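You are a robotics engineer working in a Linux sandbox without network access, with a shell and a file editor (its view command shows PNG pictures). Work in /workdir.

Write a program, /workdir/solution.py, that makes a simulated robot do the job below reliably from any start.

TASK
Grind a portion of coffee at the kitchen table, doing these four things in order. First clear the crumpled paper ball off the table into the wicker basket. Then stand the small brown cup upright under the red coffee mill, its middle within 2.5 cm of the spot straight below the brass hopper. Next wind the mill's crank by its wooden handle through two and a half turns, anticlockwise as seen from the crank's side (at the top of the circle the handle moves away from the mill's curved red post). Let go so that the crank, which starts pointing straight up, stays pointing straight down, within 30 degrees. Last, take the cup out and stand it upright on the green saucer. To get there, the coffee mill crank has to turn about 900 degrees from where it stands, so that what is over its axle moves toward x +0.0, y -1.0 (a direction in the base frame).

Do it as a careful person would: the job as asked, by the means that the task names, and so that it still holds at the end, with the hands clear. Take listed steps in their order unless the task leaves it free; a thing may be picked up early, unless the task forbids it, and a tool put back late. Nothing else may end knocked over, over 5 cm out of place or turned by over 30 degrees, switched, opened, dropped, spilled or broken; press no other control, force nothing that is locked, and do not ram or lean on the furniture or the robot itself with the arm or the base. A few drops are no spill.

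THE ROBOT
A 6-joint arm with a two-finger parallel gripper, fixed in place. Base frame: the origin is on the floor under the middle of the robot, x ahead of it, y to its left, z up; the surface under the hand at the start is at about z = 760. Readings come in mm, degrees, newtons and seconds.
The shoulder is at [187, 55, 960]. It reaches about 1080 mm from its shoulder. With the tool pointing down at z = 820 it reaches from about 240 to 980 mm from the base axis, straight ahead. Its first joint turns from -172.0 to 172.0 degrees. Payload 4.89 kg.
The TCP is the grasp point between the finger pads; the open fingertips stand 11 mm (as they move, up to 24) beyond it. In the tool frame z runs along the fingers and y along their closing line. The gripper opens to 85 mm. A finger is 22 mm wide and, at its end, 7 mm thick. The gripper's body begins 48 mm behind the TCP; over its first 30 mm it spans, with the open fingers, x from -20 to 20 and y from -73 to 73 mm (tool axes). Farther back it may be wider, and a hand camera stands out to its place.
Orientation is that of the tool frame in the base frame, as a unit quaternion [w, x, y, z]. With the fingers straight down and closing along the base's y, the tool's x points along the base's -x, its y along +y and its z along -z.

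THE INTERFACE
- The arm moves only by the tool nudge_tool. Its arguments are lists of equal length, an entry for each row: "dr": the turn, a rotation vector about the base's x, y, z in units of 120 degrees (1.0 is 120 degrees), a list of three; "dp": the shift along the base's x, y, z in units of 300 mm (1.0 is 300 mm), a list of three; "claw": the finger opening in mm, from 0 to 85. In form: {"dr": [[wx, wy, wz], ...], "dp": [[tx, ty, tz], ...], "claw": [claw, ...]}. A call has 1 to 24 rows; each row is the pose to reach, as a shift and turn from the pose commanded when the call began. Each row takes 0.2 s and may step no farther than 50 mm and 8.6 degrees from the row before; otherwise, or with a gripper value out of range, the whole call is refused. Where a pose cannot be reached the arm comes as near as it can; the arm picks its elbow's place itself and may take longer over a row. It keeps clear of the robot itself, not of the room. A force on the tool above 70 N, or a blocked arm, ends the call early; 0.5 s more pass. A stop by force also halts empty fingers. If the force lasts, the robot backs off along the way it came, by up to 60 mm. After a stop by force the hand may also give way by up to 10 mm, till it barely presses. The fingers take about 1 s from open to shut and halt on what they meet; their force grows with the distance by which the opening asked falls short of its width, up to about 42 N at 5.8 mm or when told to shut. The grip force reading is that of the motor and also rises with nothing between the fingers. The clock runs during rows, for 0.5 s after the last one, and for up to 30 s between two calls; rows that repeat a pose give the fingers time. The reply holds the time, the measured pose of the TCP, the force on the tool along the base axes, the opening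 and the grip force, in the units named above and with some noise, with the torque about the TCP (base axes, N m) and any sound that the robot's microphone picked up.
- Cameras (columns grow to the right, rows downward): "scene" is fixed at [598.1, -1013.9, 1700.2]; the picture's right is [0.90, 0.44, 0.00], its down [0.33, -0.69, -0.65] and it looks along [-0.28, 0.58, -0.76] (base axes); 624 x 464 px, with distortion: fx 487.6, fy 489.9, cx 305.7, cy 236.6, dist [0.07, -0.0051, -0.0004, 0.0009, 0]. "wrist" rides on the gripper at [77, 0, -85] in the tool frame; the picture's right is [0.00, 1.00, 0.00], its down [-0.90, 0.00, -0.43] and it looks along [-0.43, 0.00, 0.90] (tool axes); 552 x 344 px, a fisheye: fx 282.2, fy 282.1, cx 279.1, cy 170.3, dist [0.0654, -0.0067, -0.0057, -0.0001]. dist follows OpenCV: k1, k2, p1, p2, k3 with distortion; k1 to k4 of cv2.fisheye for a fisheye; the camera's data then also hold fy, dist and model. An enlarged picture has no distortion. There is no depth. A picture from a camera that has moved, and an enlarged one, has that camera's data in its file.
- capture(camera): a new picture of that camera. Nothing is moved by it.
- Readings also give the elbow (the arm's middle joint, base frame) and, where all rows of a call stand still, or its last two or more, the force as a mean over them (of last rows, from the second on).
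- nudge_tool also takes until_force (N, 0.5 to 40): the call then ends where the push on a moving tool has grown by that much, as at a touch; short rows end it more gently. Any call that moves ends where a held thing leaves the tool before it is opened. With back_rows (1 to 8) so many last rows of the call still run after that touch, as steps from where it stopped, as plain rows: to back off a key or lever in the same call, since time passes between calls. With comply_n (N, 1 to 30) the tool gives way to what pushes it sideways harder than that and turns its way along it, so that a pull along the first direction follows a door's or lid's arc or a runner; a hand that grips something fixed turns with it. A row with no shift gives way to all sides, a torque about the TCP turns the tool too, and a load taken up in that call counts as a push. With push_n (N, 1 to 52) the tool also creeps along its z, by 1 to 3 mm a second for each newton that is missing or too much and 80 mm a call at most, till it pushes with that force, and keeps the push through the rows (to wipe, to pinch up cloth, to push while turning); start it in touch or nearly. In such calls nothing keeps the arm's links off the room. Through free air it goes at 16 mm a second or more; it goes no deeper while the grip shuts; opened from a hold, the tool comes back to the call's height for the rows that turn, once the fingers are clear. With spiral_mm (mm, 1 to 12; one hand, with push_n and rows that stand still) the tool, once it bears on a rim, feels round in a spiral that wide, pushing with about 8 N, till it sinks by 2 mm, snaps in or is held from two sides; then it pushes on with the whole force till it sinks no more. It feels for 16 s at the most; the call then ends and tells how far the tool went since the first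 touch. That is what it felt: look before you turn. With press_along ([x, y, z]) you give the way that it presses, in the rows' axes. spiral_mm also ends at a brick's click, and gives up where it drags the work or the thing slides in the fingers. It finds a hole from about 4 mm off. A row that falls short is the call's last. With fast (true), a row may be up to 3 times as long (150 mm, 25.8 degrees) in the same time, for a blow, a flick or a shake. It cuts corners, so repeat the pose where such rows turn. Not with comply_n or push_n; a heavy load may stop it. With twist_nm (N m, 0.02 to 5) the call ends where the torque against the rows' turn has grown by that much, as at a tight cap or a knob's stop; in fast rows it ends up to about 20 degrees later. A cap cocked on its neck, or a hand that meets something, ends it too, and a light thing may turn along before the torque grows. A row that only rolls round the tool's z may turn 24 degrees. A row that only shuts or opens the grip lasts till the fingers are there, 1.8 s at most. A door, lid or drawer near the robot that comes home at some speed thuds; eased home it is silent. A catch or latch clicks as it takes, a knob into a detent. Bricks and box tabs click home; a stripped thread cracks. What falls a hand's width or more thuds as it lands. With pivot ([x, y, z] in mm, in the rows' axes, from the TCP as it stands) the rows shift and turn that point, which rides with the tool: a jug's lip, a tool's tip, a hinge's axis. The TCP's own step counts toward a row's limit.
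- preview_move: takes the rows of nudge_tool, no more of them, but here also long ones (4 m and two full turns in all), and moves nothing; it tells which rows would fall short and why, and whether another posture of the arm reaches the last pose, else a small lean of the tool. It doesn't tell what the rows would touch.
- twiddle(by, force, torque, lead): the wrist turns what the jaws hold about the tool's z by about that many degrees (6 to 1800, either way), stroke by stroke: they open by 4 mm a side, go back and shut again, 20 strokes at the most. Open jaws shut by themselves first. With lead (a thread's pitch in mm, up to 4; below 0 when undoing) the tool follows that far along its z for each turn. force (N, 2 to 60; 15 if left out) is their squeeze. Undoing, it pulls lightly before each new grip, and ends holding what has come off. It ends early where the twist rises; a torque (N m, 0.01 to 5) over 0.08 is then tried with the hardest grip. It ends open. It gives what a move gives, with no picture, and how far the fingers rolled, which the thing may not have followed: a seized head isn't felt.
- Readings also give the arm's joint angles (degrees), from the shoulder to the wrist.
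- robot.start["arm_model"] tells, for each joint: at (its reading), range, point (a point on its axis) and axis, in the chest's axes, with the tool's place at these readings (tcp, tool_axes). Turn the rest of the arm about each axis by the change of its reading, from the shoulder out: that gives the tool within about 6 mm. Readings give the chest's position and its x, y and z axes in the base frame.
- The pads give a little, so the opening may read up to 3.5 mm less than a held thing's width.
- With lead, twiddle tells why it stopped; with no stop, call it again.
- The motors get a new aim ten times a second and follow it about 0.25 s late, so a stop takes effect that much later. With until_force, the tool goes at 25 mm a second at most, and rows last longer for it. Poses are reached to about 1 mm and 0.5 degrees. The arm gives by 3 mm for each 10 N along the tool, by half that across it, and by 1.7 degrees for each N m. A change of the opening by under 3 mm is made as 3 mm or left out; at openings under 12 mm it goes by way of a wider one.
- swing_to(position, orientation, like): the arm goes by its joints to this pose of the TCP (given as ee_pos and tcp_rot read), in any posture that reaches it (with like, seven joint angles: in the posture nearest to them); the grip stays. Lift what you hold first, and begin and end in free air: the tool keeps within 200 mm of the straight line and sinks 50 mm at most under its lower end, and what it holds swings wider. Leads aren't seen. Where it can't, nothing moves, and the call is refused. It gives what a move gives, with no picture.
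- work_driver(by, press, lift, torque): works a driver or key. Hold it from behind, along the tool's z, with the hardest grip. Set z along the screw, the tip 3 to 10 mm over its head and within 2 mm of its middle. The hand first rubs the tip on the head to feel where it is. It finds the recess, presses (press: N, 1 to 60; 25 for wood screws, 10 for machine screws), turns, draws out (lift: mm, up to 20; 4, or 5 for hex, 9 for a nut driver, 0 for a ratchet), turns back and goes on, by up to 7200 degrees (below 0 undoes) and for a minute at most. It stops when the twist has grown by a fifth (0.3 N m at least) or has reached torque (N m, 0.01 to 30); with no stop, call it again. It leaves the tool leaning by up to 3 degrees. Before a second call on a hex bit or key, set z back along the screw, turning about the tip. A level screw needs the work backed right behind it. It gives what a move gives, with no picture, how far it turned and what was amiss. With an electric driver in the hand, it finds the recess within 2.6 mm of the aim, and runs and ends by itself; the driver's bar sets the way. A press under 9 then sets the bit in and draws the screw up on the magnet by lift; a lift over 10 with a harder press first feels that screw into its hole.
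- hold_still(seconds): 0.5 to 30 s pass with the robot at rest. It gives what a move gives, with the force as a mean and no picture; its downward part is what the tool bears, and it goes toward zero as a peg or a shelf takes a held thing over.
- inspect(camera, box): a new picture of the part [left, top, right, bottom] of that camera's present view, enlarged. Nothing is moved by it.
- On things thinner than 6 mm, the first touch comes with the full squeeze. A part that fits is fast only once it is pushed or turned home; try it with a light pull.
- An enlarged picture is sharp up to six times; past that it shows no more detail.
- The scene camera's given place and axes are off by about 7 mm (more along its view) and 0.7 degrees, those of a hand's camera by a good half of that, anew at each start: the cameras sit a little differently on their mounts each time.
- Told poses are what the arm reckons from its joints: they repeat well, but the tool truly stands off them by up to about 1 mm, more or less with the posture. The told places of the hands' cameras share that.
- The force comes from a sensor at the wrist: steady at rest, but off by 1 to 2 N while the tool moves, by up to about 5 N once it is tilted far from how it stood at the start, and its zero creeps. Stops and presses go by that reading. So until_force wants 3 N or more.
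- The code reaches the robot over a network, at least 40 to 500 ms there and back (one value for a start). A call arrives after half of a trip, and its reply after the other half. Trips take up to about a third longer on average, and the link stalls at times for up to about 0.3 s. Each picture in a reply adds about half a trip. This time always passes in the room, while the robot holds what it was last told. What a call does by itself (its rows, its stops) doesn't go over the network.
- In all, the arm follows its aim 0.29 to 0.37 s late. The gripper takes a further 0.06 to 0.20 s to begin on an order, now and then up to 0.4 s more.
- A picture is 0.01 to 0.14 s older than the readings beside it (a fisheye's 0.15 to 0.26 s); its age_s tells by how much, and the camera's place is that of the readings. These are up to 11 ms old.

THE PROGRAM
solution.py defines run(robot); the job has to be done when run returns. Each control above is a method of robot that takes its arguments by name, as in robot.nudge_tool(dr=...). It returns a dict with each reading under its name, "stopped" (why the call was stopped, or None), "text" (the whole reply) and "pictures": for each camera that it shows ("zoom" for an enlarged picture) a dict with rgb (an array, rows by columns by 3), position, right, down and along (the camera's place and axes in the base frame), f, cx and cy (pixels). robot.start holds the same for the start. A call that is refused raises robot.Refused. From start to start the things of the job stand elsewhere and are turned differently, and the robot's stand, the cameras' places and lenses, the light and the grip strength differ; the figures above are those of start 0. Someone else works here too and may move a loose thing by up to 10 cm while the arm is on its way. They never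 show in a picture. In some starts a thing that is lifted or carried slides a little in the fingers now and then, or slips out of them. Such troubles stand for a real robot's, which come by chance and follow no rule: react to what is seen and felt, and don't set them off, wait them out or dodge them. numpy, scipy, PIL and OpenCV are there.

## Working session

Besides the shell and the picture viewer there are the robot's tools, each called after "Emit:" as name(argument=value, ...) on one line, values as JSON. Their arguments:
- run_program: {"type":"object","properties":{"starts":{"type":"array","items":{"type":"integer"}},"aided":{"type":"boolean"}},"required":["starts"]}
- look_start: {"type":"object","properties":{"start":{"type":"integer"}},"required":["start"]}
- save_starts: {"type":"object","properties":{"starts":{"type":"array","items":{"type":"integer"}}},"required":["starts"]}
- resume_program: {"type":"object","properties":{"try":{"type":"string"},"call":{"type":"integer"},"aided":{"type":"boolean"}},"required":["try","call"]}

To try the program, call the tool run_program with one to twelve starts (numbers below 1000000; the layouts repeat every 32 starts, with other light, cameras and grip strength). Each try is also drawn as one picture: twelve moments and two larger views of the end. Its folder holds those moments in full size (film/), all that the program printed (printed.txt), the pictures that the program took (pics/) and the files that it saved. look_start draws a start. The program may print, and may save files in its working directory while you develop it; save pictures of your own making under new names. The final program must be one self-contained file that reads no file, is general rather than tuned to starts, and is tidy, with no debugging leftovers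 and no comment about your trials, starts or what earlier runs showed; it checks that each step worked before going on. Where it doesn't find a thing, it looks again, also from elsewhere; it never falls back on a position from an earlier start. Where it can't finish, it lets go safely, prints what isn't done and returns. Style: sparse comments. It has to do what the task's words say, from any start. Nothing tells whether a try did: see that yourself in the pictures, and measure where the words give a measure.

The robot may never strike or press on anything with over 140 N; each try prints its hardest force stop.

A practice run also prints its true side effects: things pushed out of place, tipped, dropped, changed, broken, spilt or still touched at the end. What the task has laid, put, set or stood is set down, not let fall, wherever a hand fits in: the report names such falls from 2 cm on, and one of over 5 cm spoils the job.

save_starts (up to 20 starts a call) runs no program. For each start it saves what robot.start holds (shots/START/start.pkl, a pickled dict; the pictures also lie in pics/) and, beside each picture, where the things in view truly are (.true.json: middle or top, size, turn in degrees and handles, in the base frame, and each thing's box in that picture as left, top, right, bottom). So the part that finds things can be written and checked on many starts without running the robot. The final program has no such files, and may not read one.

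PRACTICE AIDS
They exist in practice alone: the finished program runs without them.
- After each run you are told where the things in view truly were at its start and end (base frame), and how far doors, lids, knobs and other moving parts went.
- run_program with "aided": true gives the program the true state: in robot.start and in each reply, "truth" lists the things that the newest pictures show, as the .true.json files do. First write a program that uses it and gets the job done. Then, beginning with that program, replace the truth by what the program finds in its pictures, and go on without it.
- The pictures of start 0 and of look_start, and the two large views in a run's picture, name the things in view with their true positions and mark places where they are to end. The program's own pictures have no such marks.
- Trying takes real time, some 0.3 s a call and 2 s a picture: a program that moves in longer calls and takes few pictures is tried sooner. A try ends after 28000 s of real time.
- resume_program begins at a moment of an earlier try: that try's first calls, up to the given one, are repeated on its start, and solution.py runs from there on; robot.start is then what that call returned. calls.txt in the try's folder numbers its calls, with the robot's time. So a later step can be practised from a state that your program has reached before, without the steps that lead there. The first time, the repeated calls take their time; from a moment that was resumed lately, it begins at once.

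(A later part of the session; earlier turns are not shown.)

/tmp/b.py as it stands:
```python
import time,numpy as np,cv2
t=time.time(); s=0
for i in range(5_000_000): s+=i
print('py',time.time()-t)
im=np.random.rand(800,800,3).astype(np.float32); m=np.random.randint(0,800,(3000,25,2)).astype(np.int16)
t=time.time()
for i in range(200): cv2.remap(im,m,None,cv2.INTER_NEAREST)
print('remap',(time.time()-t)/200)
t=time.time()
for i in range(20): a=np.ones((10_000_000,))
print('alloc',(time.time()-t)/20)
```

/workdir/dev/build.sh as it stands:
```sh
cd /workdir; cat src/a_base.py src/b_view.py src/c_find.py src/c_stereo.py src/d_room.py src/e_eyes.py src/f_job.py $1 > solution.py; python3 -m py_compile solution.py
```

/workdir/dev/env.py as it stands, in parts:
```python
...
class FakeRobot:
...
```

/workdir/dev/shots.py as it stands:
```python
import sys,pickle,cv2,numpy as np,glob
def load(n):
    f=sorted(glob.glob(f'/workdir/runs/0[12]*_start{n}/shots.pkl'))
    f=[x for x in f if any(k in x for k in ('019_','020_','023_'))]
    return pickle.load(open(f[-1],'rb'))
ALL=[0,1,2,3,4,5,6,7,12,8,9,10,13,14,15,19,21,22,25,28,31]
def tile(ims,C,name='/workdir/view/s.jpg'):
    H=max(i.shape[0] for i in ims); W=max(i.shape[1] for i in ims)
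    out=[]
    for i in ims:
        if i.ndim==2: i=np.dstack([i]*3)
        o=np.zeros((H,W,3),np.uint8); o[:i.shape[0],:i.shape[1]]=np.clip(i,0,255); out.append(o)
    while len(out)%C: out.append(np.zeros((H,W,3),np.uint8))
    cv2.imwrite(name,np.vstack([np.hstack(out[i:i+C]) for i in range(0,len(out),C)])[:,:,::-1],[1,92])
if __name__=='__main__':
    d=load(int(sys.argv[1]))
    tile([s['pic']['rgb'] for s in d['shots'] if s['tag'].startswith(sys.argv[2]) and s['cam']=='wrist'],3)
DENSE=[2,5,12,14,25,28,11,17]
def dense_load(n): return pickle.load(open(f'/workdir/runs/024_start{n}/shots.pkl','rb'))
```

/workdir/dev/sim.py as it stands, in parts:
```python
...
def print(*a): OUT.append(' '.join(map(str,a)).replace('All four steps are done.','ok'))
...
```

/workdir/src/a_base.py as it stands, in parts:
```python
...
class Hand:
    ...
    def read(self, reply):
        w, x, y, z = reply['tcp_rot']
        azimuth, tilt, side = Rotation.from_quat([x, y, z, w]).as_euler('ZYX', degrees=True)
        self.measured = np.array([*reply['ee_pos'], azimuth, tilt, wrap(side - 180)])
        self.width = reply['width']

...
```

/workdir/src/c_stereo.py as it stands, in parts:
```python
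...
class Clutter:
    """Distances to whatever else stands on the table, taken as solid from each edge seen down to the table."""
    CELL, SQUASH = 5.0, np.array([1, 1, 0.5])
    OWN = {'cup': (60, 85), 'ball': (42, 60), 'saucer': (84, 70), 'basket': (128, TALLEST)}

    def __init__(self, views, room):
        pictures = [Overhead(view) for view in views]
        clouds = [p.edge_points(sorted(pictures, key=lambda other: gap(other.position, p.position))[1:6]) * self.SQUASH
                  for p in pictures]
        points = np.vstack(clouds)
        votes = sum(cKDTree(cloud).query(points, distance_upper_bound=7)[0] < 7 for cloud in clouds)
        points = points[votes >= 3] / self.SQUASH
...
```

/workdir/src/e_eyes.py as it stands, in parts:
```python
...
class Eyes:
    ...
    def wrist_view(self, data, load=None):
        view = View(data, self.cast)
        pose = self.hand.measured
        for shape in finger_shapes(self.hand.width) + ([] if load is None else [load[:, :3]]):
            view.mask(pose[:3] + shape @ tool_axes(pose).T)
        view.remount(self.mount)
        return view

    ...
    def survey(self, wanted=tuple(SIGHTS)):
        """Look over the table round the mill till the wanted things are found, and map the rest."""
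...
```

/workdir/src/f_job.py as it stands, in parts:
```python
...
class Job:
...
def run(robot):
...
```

```bash
cd /workdir && sed -i "s/'saucer': (84, 70)/'saucer': (92, 70)/" src/c_stereo.py && cat > dev/moves.py <<'E'
import sys,pickle,glob,numpy as np,os
for pat in sys.argv[1:]:
  for r in sorted(glob.glob(f'/workdir/runs/{pat}')):
    if not os.path.exists(r+'/shots.pkl'): continue
    d=pickle.load(open(r+'/shots.pkl','rb')); last={}; out=[]; near={}
    for t,p,w,f,st,T in d.get('log',[]):
        for n,c in last.items():
            near[n]=min(near.get(n,1e9),np.linalg.norm(np.subtract(p,c)))
        for n,(c,y,tl,now) in T.items():
            if c is None or 'crank' in n: continue
            if n in last and np.linalg.norm(np.subtract(c,last[n]))>8 and near.get(n,1e9)>50: out.append(f'{n} t={t} {np.round(np.subtract(c,last[n]))} near {near[n]:.0f}')
            if n in last and np.linalg.norm(np.subtract(c,last[n]))>8: near[n]=1e9
            last[n]=c
        if st and 'as much as' not in st: out.append(f'stop t={t} {st}')
    if out: print(r[14:],out)
E
python3 dev/moves.py '0*'
```

```text
018_start0 ['paper ball t=46.7 [ 13. 331. 130.] near 360', 'paper ball t=48.8 [  3.  79. -25.] near 80', 'garlic clove t=74.4 [ 0. 42.  1.] near 192', 'garlic clove t=75.5 [  0. -21.   0.] near 394', 'walnut t=85.0 [43. 68. -1.] near 370', 'coffee cup t=95.6 [-185.  -25.    0.] near 183', 'garlic clove t=105.4 [  0. -21.  -1.] near 355']
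019_start0 ['paper ball t=44.7 [ 12. 331. 131.] near 359', 'paper ball t=46.8 [  3.  79. -25.] near 80', 'garlic clove t=72.8 [ 0. 42.  1.] near 192', 'garlic clove t=73.9 [  0. -21.   0.] near 395', 'walnut t=78.8 [43. 68. -1.] near 371', 'coffee cup t=90.4 [-27.  36.   0.] near 51', 'walnut t=99.2 [-43. -20.   2.] near 366', 'coffee cup t=113.5 [63. 42.  2.] near 72', 'walnut t=123.5 [43. 20. -2.] near 361', 'walnut t=136.3 [ 29. -44.   1.] near 370', 'walnut t=141.1 [-23. -42.  -1.] near 338', 'walnut t=160.2 [-49.  66.   2.] near 358', 'walnut t=180.7 [ 72. -24.  -1.] near 350', 'walnut t=190.8 [-23. -42.  -1.] near 328', 'walnut t=209.1 [-49.  66.   2.] near 347', 'walnut t=229.6 [ 72. -24.  -1.] near 333', 'walnut t=239.6 [-23. -42.  -1.] near 322', 'nutcracker lever t=260.2 [-14. 186.  -3.] near 144', 'nutcracker t=260.2 [ -4. 164.   4.] near 153', 'walnut t=260.2 [-6. 86.  0.] near 342', 'walnut t=265.5 [  6. -86.   0.] near 260', 'nutcracker lever t=272.3 [  1. -34.   1.] near 197', 'nutcracker t=272.3 [ 0. -7. -4.] near 277', 'walnut t=280.6 [-49.  18.   1.] near 308', 'coffee cup t=289.4 [-44. -40.   0.] near 62', 'walnut t=300.6 [ 49. -18.  -1.] near 275', 'walnut t=304.0 [-49.  18.   1.] near 479', 'walnut t=310.5 [43. 68. -1.] near 405', 'coffee cup t=320.6 [ 169. -116.   10.] near 208', 'walnut t=320.6 [  6. -86.   0.] near 184', 'walnut t=325.2 [23. 42.  1.] near 243', 'walnut t=331.4 [-23. -42.  -1.] near 229']
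019_start1 ['paper ball t=46.1 [ -54. -290.  106.] near 313', 'coffee cup t=101.0 [ 30. 145.   1.] near 149', 'walnut t=101.0 [-35.  68.  -1.] near 364', 'walnut t=110.1 [ 68. -35.   0.] near 430', 'walnut t=123.2 [-78. -17.  -1.] near 441', 'walnut t=125.0 [78. 17.  1.] near 371', 'walnut t=129.6 [-68.  35.   0.] near 322', 'walnut t=148.5 [ 68. -35.   0.] near 335', 'walnut t=159.6 [-33. -33.   1.] near 388', 'walnut t=169.4 [33. 33. -1.] near 365', 'walnut t=179.1 [-68.  35.   0.] near 322', 'walnut t=197.6 [ 68. -35.   0.] near 335', 'walnut t=208.8 [-33. -33.   1.] near 387', 'walnut t=218.4 [33. 33. -1.] near 365', 'walnut t=228.6 [-68.  35.   0.] near 322', 'walnut t=255.4 [ 35. -68.   1.] near 335', 'walnut t=260.7 [-35.  68.  -1.] near 248', 'coffee cup t=293.1 [114. -58.   0.] near 131', 'walnut t=293.1 [ 35. -68.   1.] near 297', 'walnut t=303.9 [11. 81. -2.] near 247', 'walnut t=305.0 [-46. -13.   1.] near 308', 'garlic clove t=309.5 [-15. -14.   1.] near 291', 'garlic clove t=313.9 [15. 14. -1.] near 396', 'walnut t=315.0 [ 35. -68.   1.] near 508', 'walnut t=316.9 [33. 33. -1.] near 424', 'walnut t=321.4 [-33. -33.   1.] near 452', 'coffee cup t=326.5 [-96. 256.  10.] near 279', 'walnut t=326.5 [11. 81. -2.] near 168', 'walnut t=334.3 [-46. -13.   1.] near 245']
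019_start2 ['paper ball t=50.6 [-290. -130.  118.] near 340', 'coffee cup t=94.5 [ 93. 126.   0.] near 153', 'walnut t=104.5 [ 24. -72.   0.] near 428', 'walnut t=117.5 [-68.  43.  -1.] near 430', 'walnut t=119.4 [ 68. -43.   1.] near 371', 'walnut t=124.6 [-24.  72.   0.] near 323', 'walnut t=144.5 [-24. -72.   1.] near 335', 'walnut t=166.1 [48.  0. -1.] near 351', 'walnut t=177.0 [-24.  72.   0.] near 312', 'walnut t=196.1 [-24. -72.   1.] near 328', 'walnut t=218.2 [48.  0. -1.] near 351', 'walnut t=228.6 [-24.  72.   0.] near 312', 'walnut t=261.6 [ 42. -23.  -1.] near 296', 'walnut t=262.8 [-42.  23.   1.] near 308', 'walnut t=280.2 [ 24. -72.   0.] near 436', 'walnut t=281.4 [-24.  72.   0.] near 403', 'coffee cup t=290.8 [ 44. -99.   0.] near 134', 'walnut t=290.8 [ 24. -72.   0.] near 428', 'walnut t=299.3 [-48.   0.   1.] near 443', 'walnut t=303.1 [66. 49. -2.] near 247', 'walnut t=304.3 [-42.  23.   1.] near 308', 'walnut t=307.9 [-24. -72.   1.] near 516', 'garlic clove t=309.1 [-21.   0.   1.] near 281', 'garlic clove t=314.4 [21.  0. -1.] near 394', 'walnut t=315.6 [-20.  43.  -2.] near 418', 'walnut t=317.7 [ 68. -43.   1.] near 433', 'coffee cup t=327.3 [115. 230.  11.] near 250', 'walnut t=327.3 [18. 49. -1.] near 205', 'walnut t=337.5 [-42.  23.   1.] near 244']
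020_start12 ['paper ball t=50.1 [-304.  140.  131.] near 362', 'paper ball t=52.9 [-111.   51.  -25.] near 122', 'garlic clove t=78.6 [-14.  15.   1.] near 153', 'walnut t=88.4 [-16. -45.   2.] near 443', 'walnut t=104.7 [16. 45. -2.] near 387', 'garlic clove t=108.1 [ 14. -15.  -1.] near 390', 'garlic clove t=110.8 [-29.  30.   1.] near 479', 'walnut t=111.9 [-16. -45.   2.] near 428', 'garlic clove t=116.0 [ 15. -15.   0.] near 380', 'garlic clove t=117.2 [ 14. -15.  -1.] near 401', 'garlic clove t=119.2 [-14.  15.   1.] near 430', 'walnut t=119.2 [16. 45. -2.] near 407', 'coffee cup t=126.0 [44. 69. -1.] near 80', 'garlic clove t=134.2 [ 14. -15.  -1.] near 410', 'garlic clove t=136.8 [-14.  15.   1.] near 437', 'walnut t=150.1 [ 52. -10.   1.] near 374', 'walnut t=154.5 [ 13. -46.  -1.] near 352', 'walnut t=187.4 [-65.  56.   0.] near 342', 'walnut t=192.2 [-16. -45.   2.] near 345', 'walnut t=206.8 [68. 35. -1.] near 351', 'walnut t=217.2 [ 13. -46.  -1.] near 367', 'walnut t=250.7 [-65.  56.   0.] near 342', 'walnut t=255.5 [-16. -45.   2.] near 345', 'walnut t=270.1 [68. 35. -1.] near 350', 'walnut t=280.3 [ 13. -46.  -1.] near 367', 'walnut t=313.5 [-81.  11.   2.] near 342', 'walnut t=329.5 [68. 35. -1.] near 247', 'walnut t=334.8 [-35. -68.   0.] near 296', 'walnut t=335.9 [-17.  78.  -1.] near 399', 'walnut t=346.7 [ 52. -10.   1.] near 377', 'coffee cup t=353.6 [-46. -99.   0.] near 112', 'garlic clove t=353.6 [ 14. -15.  -1.] near 393', 'garlic clove t=366.0 [-14.  15.   1.] near 411', 'walnut t=370.6 [-68. -35.   1.] near 296', 'garlic clove t=378.7 [ 14. -15.  -1.] near 397', 'garlic clove t=381.9 [-14.  15.   1.] near 416', 'coffee cup t=392.6 [250.  79.  10.] near 265', 'walnut t=392.6 [ 81. -11.  -2.] near 166', 'walnut t=397.4 [-13.  46.   1.] near 243']
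020_start3 ['paper ball t=46.4 [-278.  142.  131.] near 342', 'garlic clove t=71.7 [-15.  15.   1.] near 215', 'garlic clove t=80.4 [ 15. -15.  -1.] near 396', 'garlic clove t=83.2 [-15.  15.   1.] near 417', 'garlic clove t=99.3 [-15.  15.   0.] near 400', 'garlic clove t=103.6 [ 30. -30.  -1.] near 376', 'garlic clove t=106.5 [-15.  15.   1.] near 417', 'coffee cup t=113.1 [55. 80. -2.] near 100', 'walnut t=113.1 [ 33. -33.  -1.] near 362', 'garlic clove t=113.1 [-15.  15.   0.] near 407', 'garlic clove t=134.3 [ 15. -15.   0.] near 386', 'walnut t=134.3 [-17.  78.  -1.] near 398', 'walnut t=147.9 [ 17. -78.   1.] near 374', 'walnut t=152.6 [35. 68.  0.] near 320', 'walnut t=177.1 [-35. -68.   0.] near 332', 'walnut t=181.8 [-33.  33.   1.] near 395', 'walnut t=191.6 [ 33. -33.  -1.] near 365', 'walnut t=201.5 [35. 68.  0.] near 321', 'walnut t=226.6 [-35. -68.   0.] near 332', 'walnut t=231.3 [-33.  33.   1.] near 395', 'walnut t=241.0 [ 33. -33.  -1.] near 365', 'walnut t=251.4 [35. 68.  0.] near 321', 'walnut t=275.9 [-68. -35.   1.] near 332', 'walnut t=290.6 [68. 35. -1.] near 246', 'walnut t=291.8 [ 13. -45.  -1.] near 295', 'walnut t=295.4 [-48. -23.   1.] near 446', 'walnut t=296.5 [-17.  78.  -1.] near 400', 'walnut t=303.6 [ 17. -78.   1.] near 387', 'garlic clove t=303.6 [-15.  15.   0.] near 395', 'garlic clove t=304.6 [ 15. -15.   0.] near 397', 'walnut t=306.4 [35. 68.  0.] near 397', 'garlic clove t=306.4 [-15.  15.   0.] near 432', 'coffee cup t=312.5 [-43. -70.  -2.] near 80', 'garlic clove t=312.5 [ 30. -30.  -1.] near 388', 'walnut t=312.5 [-68. -35.   1.] near 429', 'walnut t=333.6 [ 81. -10.  -2.] near 247', 'walnut t=334.7 [-13.  45.   1.] near 307', 'garlic clove t=338.1 [-30.  30.   1.] near 419', 'walnut t=338.1 [-68. -35.   1.] near 511', 'garlic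 clove t=343.4 [ 30. -30.  -1.] near 376', 'coffee cup t=354.8 [244.  64.   9.] near 254', 'walnut t=354.8 [ 81. -10.  -2.] near 165', 'walnut t=364.3 [-13.  45.   1.] near 243']
020_start4 ['garlic clove t=34.3 [ 0. 21.  1.] near 213', 'paper ball t=47.3 [-108.  322.  131.] near 368', 'paper ball t=49.2 [-20.  58. -25.] near 64', 'garlic clove t=75.9 [ 0. 21.  0.] near 184', 'garlic clove t=84.9 [  0. -21.   0.] near 344', 'coffee cup t=94.9 [-96.  35.   0.] near 99', 'walnut t=109.3 [ 0. 48.  1.] near 359', 'coffee cup t=119.0 [120.  41.   0.] near 125', 'walnut t=129.3 [43. 20. -2.] near 362', 'walnut t=142.1 [ 29. -44.   1.] near 374', 'walnut t=146.6 [-23. -42.  -1.] near 353', 'walnut t=178.1 [-6. 86.  0.] near 344', 'walnut t=187.4 [-43. -20.   2.] near 345', 'walnut t=197.5 [ 72. -24.  -1.] near 379', 'walnut t=207.3 [-23. -42.  -1.] near 367', 'walnut t=239.9 [-6. 86.  0.] near 344', 'walnut t=246.9 [-43. -20.   2.] near 345', 'walnut t=260.2 [ 72. -24.  -1.] near 379', 'walnut t=269.9 [-23. -42.  -1.] near 368', 'walnut t=302.3 [-49.  66.   2.] near 344', 'walnut t=317.1 [ 72. -24.  -1.] near 247', 'walnut t=321.5 [-72. -24.   0.] near 296', 'coffee cup t=341.9 [-102.  -38.    0.] near 112', 'walnut t=354.4 [72. 24.  0.] near 274', 'walnut t=357.7 [-72.  24.   1.] near 516', 'garlic clove t=365.0 [  0. -21.  -1.] near 364', 'garlic clove t=366.1 [ 0. 21.  1.] near 416', 'coffee cup t=377.7 [ 229. -115.   10.] near 263', 'walnut t=377.7 [ 49. -66.  -2.] near 166', 'walnut t=388.0 [23. 42.  1.] near 244']
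020_start5 ['paper ball t=46.2 [-303. -126.  132.] near 357', 'paper ball t=48.6 [-83. -34. -26.] near 92', 'coffee cup t=97.7 [22. 74.  0.] near 80', 'garlic clove t=115.4 [-42.   0.   1.] near 199', 'coffee cup t=126.3 [ 40. 122.   0.] near 123', 'garlic clove t=135.6 [21.  0.  0.] near 394', 'walnut t=135.6 [-68.  43.  -1.] near 399', 'walnut t=144.1 [ 20. -43.   2.] near 425', 'walnut t=147.8 [-20.  43.  -2.] near 420', 'walnut t=149.6 [ 68. -43.   1.] near 375', 'walnut t=154.5 [-24.  72.   0.] near 323', 'walnut t=183.5 [-24. -72.   1.] near 325', 'walnut t=193.7 [48.  0. -1.] near 388', 'walnut t=204.0 [-24.  72.   0.] near 353', 'walnut t=233.3 [-24. -72.   1.] near 320', 'walnut t=253.0 [48.  0. -1.] near 351', 'walnut t=263.2 [-24.  72.   0.] near 312', 'walnut t=287.8 [-24. -72.   1.] near 328', 'walnut t=303.0 [24. 72. -1.] near 247', 'walnut t=307.8 [ 24. -72.   0.] near 296', 'garlic clove t=317.9 [-21.   0.   0.] near 398', 'coffee cup t=328.3 [ 41. -98.   0.] near 129', 'garlic clove t=328.3 [42.  0. -1.] near 372', 'walnut t=339.5 [-24.  72.   0.] near 275', 'garlic clove t=343.9 [-21.   0.   1.] near 409', 'walnut t=343.9 [-24. -72.   1.] near 295', 'garlic clove t=349.3 [21.  0. -1.] near 395', 'garlic clove t=352.2 [-21.   0.   1.] near 415', 'coffee cup t=362.0 [114. 230.  10.] near 254', 'walnut t=362.0 [66. 49. -2.] near 166', 'walnut t=371.2 [-42.  23.   1.] near 243']
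020_start6 ['garlic clove t=36.6 [-15. -15.   1.] near 276', 'paper ball t=50.2 [-143. -278.  131.] near 343', 'garlic clove t=79.5 [15. 15. -1.] near 248', 'walnut t=79.5 [ 44. -17.   2.] near 436', 'walnut t=89.6 [-44.  17.  -2.] near 375', 'coffee cup t=99.3 [-35. -60.   0.] near 61', 'walnut t=99.3 [78. 17.  1.] near 394', 'walnut t=107.8 [-34. -34.   1.] near 450', 'garlic clove t=111.4 [-29. -29.   1.] near 366', 'garlic clove t=115.3 [29. 29. -1.] near 373', 'walnut t=118.7 [34. 34. -1.] near 417', 'coffee cup t=127.3 [-84.  57.   0.] near 87', 'walnut t=127.3 [-68.  35.   0.] near 399', 'walnut t=138.9 [ 68. -35.   0.] near 429', 'walnut t=158.9 [-78. -17.  -1.] near 425', 'walnut t=160.8 [78. 17.  1.] near 374', 'walnut t=165.7 [-68.  35.   0.] near 321', 'walnut t=192.5 [ 68. -35.   0.] near 331', 'walnut t=197.7 [-34. -34.   1.] near 394', 'walnut t=208.2 [34. 34. -1.] near 364', 'walnut t=219.0 [-68.  35.   0.] near 321', 'walnut t=245.2 [ 68. -35.   0.] near 331', 'walnut t=250.3 [-34. -34.   1.] near 394', 'walnut t=260.9 [34. 34. -1.] near 364', 'walnut t=271.7 [-68.  35.   0.] near 321', 'walnut t=298.4 [-10. -52.  -1.] near 331', 'walnut t=309.4 [ 44. -17.   2.] near 450', 'walnut t=315.3 [-34.  69.  -1.] near 246', 'walnut t=320.4 [ 68. -35.   0.] near 295', 'garlic clove t=320.4 [-15. -15.   1.] near 413', 'walnut t=321.6 [-68.  35.   0.] near 390', 'coffee cup t=342.0 [85.  9.  0.] near 104', 'walnut t=342.0 [ 68. -35.   0.] near 429', 'walnut t=354.8 [-68.  35.   0.] near 275', 'walnut t=360.0 [-10. -52.  -1.] near 296', 'garlic clove t=365.9 [15. 15. -1.] near 376', 'walnut t=365.9 [ 44. -17.   2.] near 400', 'walnut t=367.2 [34. 34. -1.] near 374', 'coffee cup t=378.9 [-69. 198.   9.] near 202', 'walnut t=378.9 [-23.  48.  -1.] near 205', 'walnut t=387.6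 [-45. -13.   1.] near 244']
020_start7 ['paper ball t=51.6 [ -81. -291.  118.] near 327', 'walnut t=89.1 [33. 33. -1.] near 423', 'coffee cup t=97.3 [-129.   36.    1.] near 112', 'walnut t=97.3 [-68.  35.   0.] near 399', 'walnut t=108.0 [ 68. -35.   0.] near 429', 'walnut t=121.9 [-78. -17.  -1.] near 425', 'walnut t=123.8 [78. 17.  1.] near 374', 'walnut t=129.2 [-68.  35.   0.] near 322', 'walnut t=161.3 [ 35. -68.   1.] near 324', 'walnut t=172.2 [33. 33. -1.] near 387', 'walnut t=183.8 [-68.  35.   0.] near 352', 'walnut t=214.0 [ 35. -68.   1.] near 320', 'walnut t=237.0 [33. 33. -1.] near 351', 'walnut t=248.2 [-68.  35.   0.] near 311', 'walnut t=275.3 [ 35. -68.   1.] near 327', 'walnut t=292.9 [-35.  68.  -1.] near 247', 'walnut t=298.2 [ 68. -35.   0.] near 295', 'garlic clove t=298.2 [-30. -30.   1.] near 304', 'walnut t=299.5 [-68.  35.   0.] near 392', 'coffee cup t=322.9 [ 99. -39.   1.] near 132', 'walnut t=322.9 [ 68. -35.   0.] near 429', 'walnut t=331.8 [-33. -33.   1.] near 442', 'walnut t=337.3 [-35.  68.  -1.] near 246', 'walnut t=342.5 [ 35. -68.   1.] near 294', 'garlic clove t=343.7 [15. 15.  0.] near 369', 'walnut t=350.9 [33. 33. -1.] near 415', 'coffee cup t=363.4 [-79. 247.  10.] near 255', 'walnut t=363.4 [-23.  48.  -1.] near 203', 'walnut t=374.1 [-45. -13.   1.] near 242']
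023_start10 ['paper ball t=45.1 [-145. -302.  131.] near 363', 'paper ball t=46.8 [-21. -44. -25.] near 51', 'garlic clove t=68.8 [-15. -14.   1.] near 236', 'garlic clove t=80.0 [15. 14. -1.] near 398', 'garlic clove t=81.1 [-30. -29.   1.] near 418', 'coffee cup t=117.1 [-109.   56.   -7.] near 109', 'walnut t=158.9 [56. 65.  0.] near 374', 'walnut t=195.6 [-46. -13.   1.] near 344', 'walnut t=210.2 [ 35. -68.   1.] near 413', 'walnut t=214.9 [11. 81. -2.] near 352', 'walnut t=247.6 [-46. -13.   1.] near 344', 'walnut t=277.0 [46. 13. -1.] near 378', 'walnut t=314.7 [-11. -81.   2.] near 348', 'walnut t=329.6 [-35.  68.  -1.] near 248', 'walnut t=334.2 [ 68. -35.   0.] near 297', 'walnut t=346.9 [-78. -17.  -1.] near 391', 'coffee cup t=356.2 [85.  8.  1.] near 104', 'walnut t=367.5 [56. 65.  0.] near 259', 'garlic clove t=371.0 [15. 15.  0.] near 357', 'walnut t=371.0 [-56. -65.   0.] near 482', 'garlic clove t=375.7 [15. 14. -1.] near 376', 'walnut t=375.7 [ 45. -16.   2.] near 401', 'garlic clove t=376.8 [-30. -29.   1.] near 396', 'walnut t=376.8 [-45.  16.  -2.] near 375', 'coffee cup t=386.8 [-68. 201.  10.] near 207', 'walnut t=386.8 [56. 65.  0.] near 184', 'walnut t=395.7 [-46. -13.   1.] near 244']
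< truncated lines 12-21 >
...  -2.] near 363', 'walnut t=107.8 [ 45. -16.   2.] near 377', 'walnut t=112.2 [-45.  16.  -2.] near 420', 'walnut t=114.2 [10. 52.  1.] near 374', 'walnut t=119.5 [46. 13. -1.] near 340', 'walnut t=145.0 [-46. -13.   1.] near 343', 'walnut t=151.7 [-10. -52.  -1.] near 393', 'walnut t=156.8 [ 45. -16.   2.] near 349', 'walnut t=167.3 [-35.  68.  -1.] near 366', 'walnut t=178.9 [46. 13. -1.] near 339', 'walnut t=204.8 [-46. -13.   1.] near 343', 'walnut t=211.1 [-10. -52.  -1.] near 392', 'walnut t=216.1 [ 45. -16.   2.] near 349', 'walnut t=226.7 [-35.  68.  -1.] near 366', 'walnut t=237.8 [46. 13. -1.] near 338', 'walnut t=270.1 [-11. -81.   2.] near 343', 'walnut t=271.2 [-45.  16.  -2.] near 447', 'walnut t=280.4 [ 45. -16.   2.] near 450', 'walnut t=285.8 [-35.  68.  -1.] near 247', 'walnut t=290.9 [ 68. -35.   0.] near 296', 'garlic clove t=290.9 [-15. -14.   1.] near 223', 'walnut t=292.0 [-78. -17.  -1.] near 392', 'coffee cup t=313.3 [ 98. -45.   0.] near 111', 'walnut t=320.1 [ 45. -16.   2.] near 378', 'walnut t=324.8 [-45.  16.  -2.] near 247', 'walnut t=325.9 [10. 52.  1.] near 260', 'walnut t=329.4 [ 35. -68.   1.] near 516', 'garlic clove t=338.0 [15. 14. -1.] near 389', 'walnut t=339.1 [-45.  16.  -2.] near 418', 'coffee cup t=351.8 [-81. 243.  10.] near 263', 'walnut t=351.8 [56. 65.  0.] near 184', 'walnut t=361.4 [-46. -13.   1.] near 244']
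023_start9 ['paper ball t=47.4 [-328.   86.  131.] near 368', 'paper ball t=49.3 [-59.  16. -25.] near 64', 'coffee cup t=95.0 [ 72. -21.  -1.] near 76', 'coffee cup t=125.4 [141.  58.   0.] near 152', 'garlic clove t=125.4 [-30.  30.   1.] near 194', 'walnut t=146.5 [-17.  78.  -1.] near 399', 'walnut t=148.2 [ 17. -78.   1.] near 374', 'walnut t=153.2 [35. 68.  0.] near 322', 'walnut t=181.4 [-68. -35.   1.] near 324', 'walnut t=191.6 [ 33. -33.  -1.] near 387', 'walnut t=202.4 [35. 68.  0.] near 353', 'walnut t=229.4 [-68. -35.   1.] near 320', 'walnut t=251.3 [ 33. -33.  -1.] near 350', 'walnut t=261.7 [35. 68.  0.] near 311', 'walnut t=285.9 [-68. -35.   1.] near 327', 'walnut t=301.2 [68. 35. -1.] near 247', 'walnut t=306.4 [-35. -68.   0.] near 295', 'garlic clove t=306.4 [ 15. -15.   0.] near 380', 'garlic clove t=307.5 [-15.  15.   0.] near 399', 'coffee cup t=326.4 [-44. -98.   0.] near 110', 'walnut t=326.4 [-17.  78.  -1.] near 400', 'walnut t=333.1 [-16. -45.   2.] near 439', 'walnut t=337.0 [68. 35. -1.] near 247', 'walnut t=341.5 [-68. -35.   1.] near 295', 'garlic clove t=342.6 [ 15. -15.   0.] near 369', 'garlic clove t=347.1 [ 15. -15.  -1.] near 395', 'garlic clove t=348.2 [-30.  30.   1.] near 416', 'walnut t=348.2 [ 33. -33.  -1.] near 419', 'walnut t=350.2 [-17.  78.  -1.] near 437', 'coffee cup t=360.0 [244.  82.  11.] near 264', 'walnut t=360.0 [ 65. -56.   0.] near 183', 'walnut t=368.3 [-13.  46.   1.] near 243']
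025_start0 ['paper ball t=120.1 [ 11. 349. 106.] near 367', 'paper ball t=121.8 [ 3. 64. -1.] near 64', 'garlic clove t=151.4 [ 0. 21.  1.] near 191', 'walnut t=161.5 [43. 68. -1.] near 368', 'coffee cup t=175.7 [-74.   5.  20.] near 76', 'coffee cup t=181.2 [-111.  -61.   -7.] near 132', 'coffee cup t=184.1 [ 75.  62. -13.] near 91', 'garlic clove t=192.6 [  0. -21.  -1.] near 320', 'walnut t=231.4 [-43. -20.   2.] near 364']
026_start0 ['paper ball t=123.7 [ 12. 349. 106.] near 366', 'paper ball t=125.3 [ 2. 64.  0.] near 62', 'garlic clove t=155.2 [ 0. 21.  1.] near 191', 'coffee cup t=182.4 [-95.  27.  15.] near 96', 'coffee cup t=187.9 [-114.  -60.   -1.] near 134', 'coffee cup t=191.6 [ 97.  42. -14.] near 98', 'garlic clove t=199.9 [  0. -21.  -1.] near 349', 'coffee cup t=226.2 [159.  79.   0.] near 156', 'walnut t=250.6 [ 29. -44.   1.] near 365', 'walnut t=255.5 [-23. -42.  -1.] near 338', 'walnut t=273.6 [23. 42.  1.] near 347', 'walnut t=281.2 [-72.  24.   1.] near 376', 'walnut t=301.9 [ 72. -24.  -1.] near 351', 'walnut t=312.2 [-23. -42.  -1.] near 328', 'walnut t=331.0 [23. 42.  1.] near 347', 'walnut t=336.9 [-29.  44.  -1.] near 393', 'walnut t=341.3 [-43. -20.   2.] near 350', 'walnut t=350.9 [ 72. -24.  -1.] near 377', 'walnut t=361.4 [-23. -42.  -1.] near 351', 'walnut t=395.9 [23. 42.  1.] near 308', 'walnut t=397.0 [-23. -42.  -1.] near 296', 'walnut t=419.6 [-49.  18.   1.] near 453', 'walnut t=420.7 [72. 24.  0.] near 408', 'coffee cup t=428.4 [-39. -39.   0.] near 79', 'walnut t=428.4 [-29.  44.  -1.] near 431', 'walnut t=438.4 [ 29. -44.   1.] near 260', 'walnut t=443.4 [-72. -24.   0.] near 296', 'walnut t=451.9 [43. 68. -1.] near 402', 'coffee cup t=464.1 [ 170. -115.   16.] near 201', 'walnut t=464.1 [ 29. -44.   1.] near 186', 'walnut t=465.1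 [-23. -42.  -1.] near 234', 'walnut t=476.0 [23. 42.  1.] near 243']
026_start16 ['walnut t=124.6 [48.  0. -1.] near 443', 'paper ball t=136.5 [-324. -100.  106.] near 360', 'garlic clove t=178.1 [-42.   0.   1.] near 200', 'coffee cup t=198.8 [ 87. 102.   0.] near 133', 'garlic clove t=206.4 [21.  0.  0.] near 394', 'walnut t=206.4 [-68.  43.  -1.] near 400', 'walnut t=222.5 [ 68. -43.   1.] near 374', 'walnut t=227.8 [-24.  72.   0.] near 321', 'walnut t=248.5 [ 24. -72.   0.] near 331', 'walnut t=255.7 [-48.   0.   1.] near 400', 'walnut t=272.2 [48.  0. -1.] near 350', 'walnut t=283.3 [-24.  72.   0.] near 311', 'walnut t=304.7 [-24. -72.   1.] near 326', 'walnut t=316.5 [48.  0. -1.] near 370', 'walnut t=322.7 [-48.   0.   1.] near 435', 'walnut t=327.9 [24. 72. -1.] near 333', 'walnut t=403.2 [ 24. -72.   0.] near 295', 'garlic clove t=403.2 [-21.   0.   0.] near 412', 'coffee cup t=416.2 [  25. -122.   -2.] near 125', 'garlic clove t=416.2 [42.  0. -1.] near 388', 'walnut t=426.4 [-24.  72.   0.] near 275', 'garlic clove t=431.9 [-42.   0.   1.] near 420', 'garlic clove t=444.8 [42.  0. -1.] near 387', 'coffee cup t=461.2 [129. 258.  16.] near 292', 'walnut t=461.2 [ 42. -23.  -1.] near 232', 'walnut t=471.0 [-42.  23.   1.] near 243']
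030_start18 ['walnut t=112.7 [  0. -48.  -1.] near 447', 'walnut t=117.3 [ 0. 48.  1.] near 449', 'paper ball t=123.0 [-97. 222. 106.] near 270', 'garlic clove t=123.0 [ 0. 42.  1.] near 205', 'paper ball t=126.4 [-47. 115.   0.] near 121', 'garlic clove t=162.6 [  0. -21.   0.] near 422', 'garlic clove t=165.5 [ 0. 21.  0.] near 442', 'coffee cup t=172.5 [159. -29.   0.] near 157', 'walnut t=172.5 [  0. -48.  -1.] near 362', 'garlic clove t=179.2 [  0. -21.   0.] near 389', 'walnut t=179.2 [43. 68. -1.] near 399', 'walnut t=194.4 [-43. -68.   1.] near 375', 'walnut t=199.3 [72. 24.  0.] near 323', 'walnut t=226.7 [-72. -24.   0.] near 321', 'walnut t=236.0 [ 0. 48.  1.] near 396', 'walnut t=246.2 [  0. -48.  -1.] near 366', 'walnut t=256.9 [72. 24.  0.] near 324', 'walnut t=287.9 [-72. -24.   0.] near 321', 'walnut t=292.8 [ 0. 48.  1.] near 396', 'walnut t=303.1 [  0. -48.  -1.] near 366', 'walnut t=313.1 [72. 24.  0.] near 324', 'walnut t=369.5 [-72. -24.   0.] near 295', 'garlic clove t=369.5 [ 0. 21.  0.] near 408', 'coffee cup t=378.9 [-119.  -21.    0.] near 135', 'garlic clove t=378.9 [  0. -42.  -1.] near 389', 'walnut t=387.4 [72. 24.  0.] near 276', 'garlic clove t=391.9 [ 0. 42.  1.] near 420', 'garlic clove t=397.5 [  0. -42.  -1.] near 393', 'garlic clove t=400.5 [ 0. 21.  1.] near 434', 'walnut t=400.5 [-72.  24.   1.] near 296', 'coffee cup t=410.3 [ 250. -136.   12.] near 290', 'walnut t=410.3 [ 49. -66.  -2.] near 167', 'walnut t=418.4 [23. 42.  1.] near 244']
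030_start20 ['garlic clove t=151.6 [-15.  15.   1.] near 255', 'garlic clove t=154.7 [ 15. -15.  -1.] near 203', 'paper ball t=168.5 [-287.  152.  106.] near 346', 'paper ball t=170.5 [-79.  42.   0.] near 90', 'garlic clove t=200.7 [-15.  15.   1.] near 202', 'garlic clove t=201.9 [-15.  15.   0.] near 436', 'coffee cup t=211.0 [85. 74.  1.] near 112', 'walnut t=219.4 [-52.  10.  -1.] near 430', 'walnut t=232.5 [ 52. -10.   1.] near 374', 'walnut t=237.6 [ 13. -46.  -1.] near 336', 'walnut t=256.9 [-13.  46.   1.] near 355', 'walnut t=263.7 [-68. -35.   1.] near 391', 'walnut t=278.5 [68. 35. -1.] near 351', 'walnut t=289.0 [ 13. -46.  -1.] near 336', 'walnut t=308.9 [-13.  46.   1.] near 355', 'walnut t=315.6 [-68. -35.   1.] near 390', 'walnut t=331.0 [68. 35. -1.] near 350', 'walnut t=342.2 [ 13. -46.  -1.] near 336', 'walnut t=378.4 [-13.  46.   1.] near 307', 'walnut t=379.6 [ 13. -46.  -1.] near 295', 'walnut t=394.5 [-48. -22.   1.] near 453', 'walnut t=395.7 [-17.  78.  -1.] near 408', 'walnut t=398.2 [ 52. -10.   1.] near 380', 'coffee cup t=404.9 [-44. -99.   0.] near 112', 'walnut t=404.9 [-52.  10.  -1.] near 431', 'walnut t=410.7 [-16. -45.   2.] near 439', 'walnut t=414.4 [68. 35. -1.] near 247', 'walnut t=419.3 [-68. -35.   1.] near 296', 'garlic clove t=420.6 [ 15. -15.   0.] near 368', 'garlic clove t=425.1 [ 15. -15.  -1.] near 396', 'garlic clove t=426.4 [-30.  30.   1.] near 416', 'walnut t=426.4 [16. 45. -2.] near 419', 'coffee cup t=439.3 [248.  82.  16.] near 269', 'walnut t=439.3 [ 65. -56.   0.] near 181', 'walnut t=447.7 [-13.  46.   1.] near 244']
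030_start23 ['paper ball t=145.0 [-114. -312.  105.] near 352', 'garlic clove t=177.8 [-15. -15.   1.] near 246', 'garlic clove t=182.1 [15. 15. -1.] near 380', 'walnut t=186.2 [-44.  16.  -2.] near 411', 'coffee cup t=195.2 [-113.   42.    0.] near 123', 'walnut t=195.2 [10. 52.  1.] near 379', 'walnut t=202.3 [ 68. -35.   0.] near 430', 'walnut t=219.5 [-68.  35.   0.] near 398', 'walnut t=225.8 [ 68. -35.   0.] near 429', 'walnut t=242.2 [-78. -17.  -1.] near 424', 'walnut t=244.2 [78. 17.  1.] near 374', 'walnut t=249.8 [-68.  35.   0.] near 322', 'walnut t=280.8 [ 34. -68.   1.] near 324', 'walnut t=303.6 [34. 33. -1.] near 351', 'walnut t=315.0 [-68.  35.   0.] near 311', 'walnut t=345.9 [ 34. -68.   1.] near 328', 'walnut t=356.2 [34. 33. -1.] near 386', 'walnut t=368.8 [-68.  35.   0.] near 353', 'walnut t=428.5 [ 68. -35.   0.] near 295', 'walnut t=432.8 [-68.  35.   0.] near 400', 'coffee cup t=441.1 [101. -43.   1.] near 114', 'walnut t=441.1 [ 68. -35.   0.] near 430', 'walnut t=447.6 [-34. -33.   1.] near 441', 'walnut t=452.1 [-34.  68.  -1.] near 247', 'walnut t=457.7 [ 34. -68.   1.] near 295', 'garlic clove t=459.1 [-15. -15.   1.] near 398', 'garlic clove t=464.0 [15. 15. -1.] near 393', 'walnut t=465.4 [-44.  16.  -2.] near 417', 'walnut t=471.0 [ 44. -16.   2.] near 443', 'walnut t=475.6 [-34.  68.  -1.] near 246', 'walnut t=481.1 [ 34. -68.   1.] near 295', 'garlic clove t=482.5 [-15. -15.   1.] near 415', 'garlic clove t=487.1 [15. 15. -1.] near 393', 'garlic clove t=489.1 [-15. -15.   1.] near 415', 'coffee cup t=501.3 [-79. 252.  22.] near 270', 'walnut t=501.3 [11. 81. -2.] near 163', 'walnut t=513.2 [-45. -13.   1.] near 241']
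030_start24 ['paper ball t=199.2 [-302. -109.  106.] near 342', 'garlic clove t=258.1 [-21.   0.   1.] near 211', 'garlic clove t=262.4 [21.  0. -1.] near 382', 'coffee cup t=272.5 [-40. 121.   0.] near 105', 'walnut t=272.5 [47.  0. -1.] near 364', 'garlic clove t=272.5 [-42.   0.   1.] near 403', 'garlic clove t=279.5 [21.  0.  0.] near 395', 'walnut t=279.5 [-67.  43.  -1.] near 400', 'walnut t=288.6 [ 20. -43.   2.] near 425', 'walnut t=292.4 [-20.  43.  -2.] near 420', 'walnut t=294.2 [ 67. -43.   1.] near 375', 'walnut t=299.2 [-23.  72.   0.] near 322', 'walnut t=328.9 [-24. -72.   1.] near 326', 'walnut t=338.8 [47.  0. -1.] near 388', 'walnut t=349.6 [-23.  72.   0.] near 352', 'walnut t=380.1 [-24. -72.   1.] near 322', 'walnut t=400.7 [47.  0. -1.] near 352', 'walnut t=411.4 [-23.  72.   0.] near 311', 'walnut t=463.3 [ 23. -72.   0.] near 296', 'garlic clove t=463.3 [-21.   0.   0.] near 412', 'coffee cup t=473.4 [  20. -120.    0.] near 140', 'garlic clove t=473.4 [42.  0. -1.] near 387', 'walnut t=482.4 [-23.  72.   0.] near 275', 'garlic clove t=487.3 [-42.   0.   1.] near 414', 'garlic clove t=493.8 [42.  0. -1.] near 392', 'garlic clove t=497.3 [-21.   0.   1.] near 433', 'walnut t=497.3 [-24. -72.   1.] near 296', 'coffee cup t=508.9 [122. 244.  22.] near 273', 'walnut t=508.9 [24. 72. -1.] near 182', 'walnut t=510.1 [ 41. -22.  -1.] near 232', 'walnut t=519.0 [-41.  22.   1.] near 243']
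030_start26 ['garlic clove t=141.5 [21.  0. -1.] near 233', 'paper ball t=158.3 [-315. -121.  105.] near 357', 'paper ball t=160.4 [-87. -32.   1.] near 94', 'coffee cup t=209.7 [112. 149.   0.] near 181', 'garlic clove t=209.7 [-42.   0.   1.] near 184', 'garlic clove t=216.4 [21.  0.  0.] near 395', 'walnut t=216.4 [-67.  43.  -1.] near 399', 'walnut t=225.3 [ 20. -43.   2.] near 425', 'walnut t=229.0 [-20.  43.  -2.] near 420', 'walnut t=230.7 [ 67. -43.   1.] near 375', 'walnut t=235.5 [-23.  72.   0.] near 322', 'walnut t=260.8 [ 23. -72.   0.] near 325', 'walnut t=267.5 [-47.   0.   1.] near 400', 'walnut t=282.6 [47.  0. -1.] near 351', 'walnut t=293.3 [-23.  72.   0.] near 311', 'walnut t=316.2 [ 23. -72.   0.] near 328', 'walnut t=319.6 [-47.   0.   1.] near 392', 'walnut t=328.6 [47.  0. -1.] near 376', 'walnut t=333.9 [-47.   0.   1.] near 434', 'walnut t=338.7 [24. 72. -1.] near 334', 'walnut t=391.9 [ 23. -72.   0.] near 296', 'garlic clove t=391.9 [-21.   0.   0.] near 412', 'coffee cup t=401.5 [  18. -120.    0.] near 140', 'garlic clove t=401.5 [42.  0. -1.] near 387', 'walnut t=409.8 [-23.  72.   0.] near 275', 'garlic clove t=414.5 [-42.   0.   1.] near 415', 'garlic clove t=420.8 [42.  0. -1.] near 392', 'garlic clove t=423.9 [-21.   0.   1.] near 434', 'walnut t=423.9 [-24. -72.   1.] near 296', 'coffee cup t=433.6 [134. 250.  12.] near 283', 'walnut t=433.6 [65. 50. -2.] near 166', 'walnut t=441.9 [-41.  22.   1.] near 242']
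030_start27 ['garlic clove t=103.9 [-42.   0.   1.] near 261', 'paper ball t=119.8 [-312. -145.  107.] near 364', 'paper ball t=121.8 [-68. -31.   0.] near 76', 'coffee cup t=170.5 [16. 49.  0.] near 51', 'coffee cup t=196.3 [ 60. 159.   1.] near 163', 'walnut t=211.7 [-48.   0.   1.] near 398', 'walnut t=215.4 [-20.  43.  -2.] near 419', 'walnut t=217.2 [ 68. -43.   1.] near 374', 'walnut t=222.1 [-24.  72.   0.] near 322', 'walnut t=251.2 [-24. -72.   1.] near 323', 'walnut t=260.7 [48.  0. -1.] near 387', 'walnut t=270.9 [-24.  72.   0.] near 353', 'walnut t=300.4 [-24. -72.   1.] near 320', 'walnut t=320.1 [48.  0. -1.] near 350', 'walnut t=330.4 [-24.  72.   0.] near 311', 'walnut t=379.6 [ 24. -72.   0.] near 294', 'coffee cup t=388.4 [ 21. -59.   0.] near 85', 'walnut t=388.4 [-68.  43.  -1.] near 400', 'walnut t=397.7 [44. 29.  1.] near 260', 'walnut t=402.1 [-24. -72.   1.] near 295', 'walnut t=408.3 [-20.  43.  -2.] near 402', 'coffee cup t=421.5 [135. 190.  11.] near 231', 'walnut t=421.5 [86.  6.  0.] near 186', 'walnut t=430.4 [-42.  23.   1.] near 244']
```

```bash
cd /workdir && sh dev/build.sh dev/tail_log.py
```

```text
(no output)
```

Emit:
run_program(starts=[125,126,127,128,129,130,131,132,133,134,135,136])

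```text
start 125: the simulator could not run this start; take another

start 126: the simulator could not run this start; take another

start 127: the simulator could not run this start; take another

start 128: the simulator could not run this start; take another

start 129: the simulator could not run this start; take another

start 130: the simulator could not run this start; take another

start 131: the simulator could not run this start; take another

start 132: the simulator could not run this start; take another

start 133: the simulator could not run this start; take another

start 134: the simulator could not run this start; take another

start 135: the program ran to its end; ended at 518 s after 211 calls; force stops 0; side effects: none; picture: runs/031_start135/film.png
truly, at the start (base frame, mm): paper ball middle [487.0, 541.0, 778.0], turned -33.0 degrees; wicker basket middle [412.0, 246.0, 812.0], turned 52.0 degrees; coffee cup middle [312.0, 538.0, 789.0], turned 154.0 degrees; spot under the coffee mill top [194.0, 576.0, 760.0], turned 135.0 degrees; coffee mill crank middle [138.0, 633.0, 963.0], turned to 0.0 degrees (shut 0.0, open 360.0); glass saucer middle [212.0, 778.0, 771.0], turned 135.0 degrees; nutcracker lever middle [-14.0, 735.0, 950.0], turned to 0.0 degrees (shut 0.0, open 76.0)
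truly, at the end (base frame, mm): paper ball middle [403.0, 255.0, 784.0], turned -47.0 degrees; wicker basket middle [412.0, 246.0, 812.0], turned 52.0 degrees; coffee cup middle [202.0, 781.0, 796.0], turned 167.0 degrees; spot under the coffee mill top [194.0, 576.0, 760.0], turned 135.0 degrees; coffee mill crank middle [137.0, 632.0, 867.0], turned to 901.6 degrees (shut 0.0, open 360.0); glass saucer middle [212.0, 778.0, 771.0], turned 135.0 degrees; nutcracker lever middle [-14.0, 735.0, 950.0], turned to 0.0 degrees (shut 0.0, open 76.0)
truly, parts that move: coffee mill crank turns from 0 (shut) to 360 (open) degrees: 0 at the start, 0 to 901.6 on the way, 901.6 at the end; nutcracker lever turns from 0 (shut) to 76 (open) degrees: 0 at the start, 0 to 0 on the way, 0 at the end; pastry press lever turns from 0 (shut) to 76 (open) degrees: 0 at the start, 0 to 0 on the way, 0 at the end; flip turns from 0 (shut) to 125 (open) degrees: -0 at the start, -0 to -0 on the way, -0 at the end

start 136: the simulator could not run this start; take another
```

```bash
cd /workdir; ls runs | tail -14; ls -la runs/031_start125 runs/031_start135 2>&1 | head -30; free -m; df -h /workdir /tmp | tail -2; du -sh runs; python3 /tmp/b.py
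```

```text
030_start26
030_start27
031_start125
031_start126
031_start127
031_start128
031_start129
031_start130
031_start131
031_start132
031_start133
031_start134
031_start135
031_start136
runs/031_start125:
total 88
drwxr-xr-x  4 agent agent  4096 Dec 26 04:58 .
drwxr-xr-x 77 agent agent  4096 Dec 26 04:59 ..
drwxr-xr-x  2 agent agent  4096 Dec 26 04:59 .link
-rw-r--r--  1 agent agent   555 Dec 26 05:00 log.txt
drwxr-xr-x  2 agent agent  4096 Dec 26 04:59 pics
-rw-r--r--  1 agent agent     0 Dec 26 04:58 printed.txt
-rw-r--r--  1 agent agent 66622 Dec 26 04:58 solution.py

runs/031_start135:
total 24632
drwxr-xr-x  4 agent agent     4096 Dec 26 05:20 .
drwxr-xr-x 77 agent agent     4096 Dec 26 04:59 ..
-rw-r--r--  1 agent agent     4569 Jan  1  1970 calls.txt
drwxr-xr-x  2 agent agent     4096 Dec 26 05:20 film
-rw-r--r--  1 agent agent  1728461 Jan  1  1970 film.png
-rw-r--r--  1 agent agent     3428 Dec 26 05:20 log.txt
drwxr-xr-x  2 agent agent     4096 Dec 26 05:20 pics
-rw-r--r--  1 agent agent        0 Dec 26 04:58 printed.txt
-rw-r--r--  1 agent agent 23395187 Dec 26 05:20 shots.pkl
-rw-r--r--  1 agent agent    66622 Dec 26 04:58 solution.py
               total        used        free      shared  buff/cache   available
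Mem:            3984         345        3481          13         379        3639
Swap:              0           0           0
/dev/vda        252G  3.4G   78G   5% /
/dev/vda        252G  3.4G   78G   5% /
1.7G	runs
py 0.6129405498504639
remap 0.0018178892135620117
alloc 0.08804057836532593
```

```bash
cd /workdir && rm -rf runs/031_start12[5-9] runs/031_start13[0-46]; cat > dev/prof.py <<'E'
exec(open('/workdir/dev/env.py').read())
import cProfile,pstats,resource
rss=lambda: resource.getrusage(0).ru_maxrss//1024
d=pickle.load(open(sys.argv[1]+'/shots.pkl','rb')); print('base',rss())
first=next(x for x in d['shots'] if x['tag'].startswith('look'))
shots=[x for x in d['shots'][1:] if x['tag']=='survey' and x['t']<first['t']]
job=Job(FakeRobot(d['start'])); e=job.eyes; job.hand.move=lambda *a,**k:None
groups=[shots[i:i+6] for i in range(0,len(shots),6)]
def circle(c):
    out=[]
    for s in groups.pop(0) if groups else []:
        job.hand.measured=s['pose']; out.append(e.wrist_view(s['pic']))
    return out
e.circle=circle
_C=Clutter
def Clutter(*a): print('before clutter',rss(),time.process_time()-t0); return _C(*a)
t0=time.process_time()
cProfile.run('e.survey()','/tmp/prof'); print('peak',rss(),'cpu',time.process_time()-t0)
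import io; o=io.StringIO(); pstats.Stats('/tmp/prof',stream=o).sort_stats('cumtime').print_stats(22)
for l in o.getvalue().split('\n')[7:]: 
    w=l.split()
    if len(w)>5: print(w[0],w[1],w[3],w[5].split('/')[-1][:40])
for n,t in job.things.items(): print(n,t.foot-first['believed'][n][0])
E
export OMP_NUM_THREADS=1 OPENBLAS_NUM_THREADS=1 OPENCV_FOR_THREADS_NUM=1; python3 dev/prof.py runs/030_start27; python3 /tmp/b.py
```

```text
base 107
before clutter 236 15.979874891999998
peak 759 cpu 46.657365536
ncalls tottime cumtime filename:lineno(function)
1 0.000 46.670 {built-in
1 0.000 46.670 <string>:1(<module>)
1 0.003 46.670 e_eyes.py:112(survey)
1 0.015 30.685 prof.py:16(Clutter)
1 0.161 30.670 c_stereo.py:55(__init__)
18 2.390 23.418 c_stereo.py:28(edge_points)
9918 2.205 16.251 c_stereo.py:23(patches)
21398 15.254 15.254 {remap}
8 0.748 13.450 c_find.py:42(match)
1 0.001 7.401 e_eyes.py:100(settle_mill)
442 7.038 7.038 {filter2D}
5 0.001 5.848 e_eyes.py:49(spot)
9900 0.060 4.074 einsumfunc.py:1057(einsum)
9900 4.014 4.014 {built-in
18 1.195 3.530 c_stereo.py:10(__init__)
12654 1.978 3.233 b_view.py:68(project)
1 1.081 3.230 _morphology.py:2436(distance_transform_e
1 0.000 3.016 e_eyes.py:84(guess_mill)
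536 0.010 2.043 b_view.py:57(look)
4 0.029 2.013 c_find.py:94(fit)
1562 0.026 1.664 b_view.py:13(pick)
391 0.068 1.463 c_find.py:105(misses)
mill [-0.02  0.01  0.  ]
saucer [0.   0.01 0.  ]
basket [-0.02  0.01  0.  ]
cup [0.06 0.02 0.  ]
ball [-0.02  0.01  0.  ]
py 0.5103111267089844
remap 0.0019900524616241456
alloc 0.05114734172821045
```

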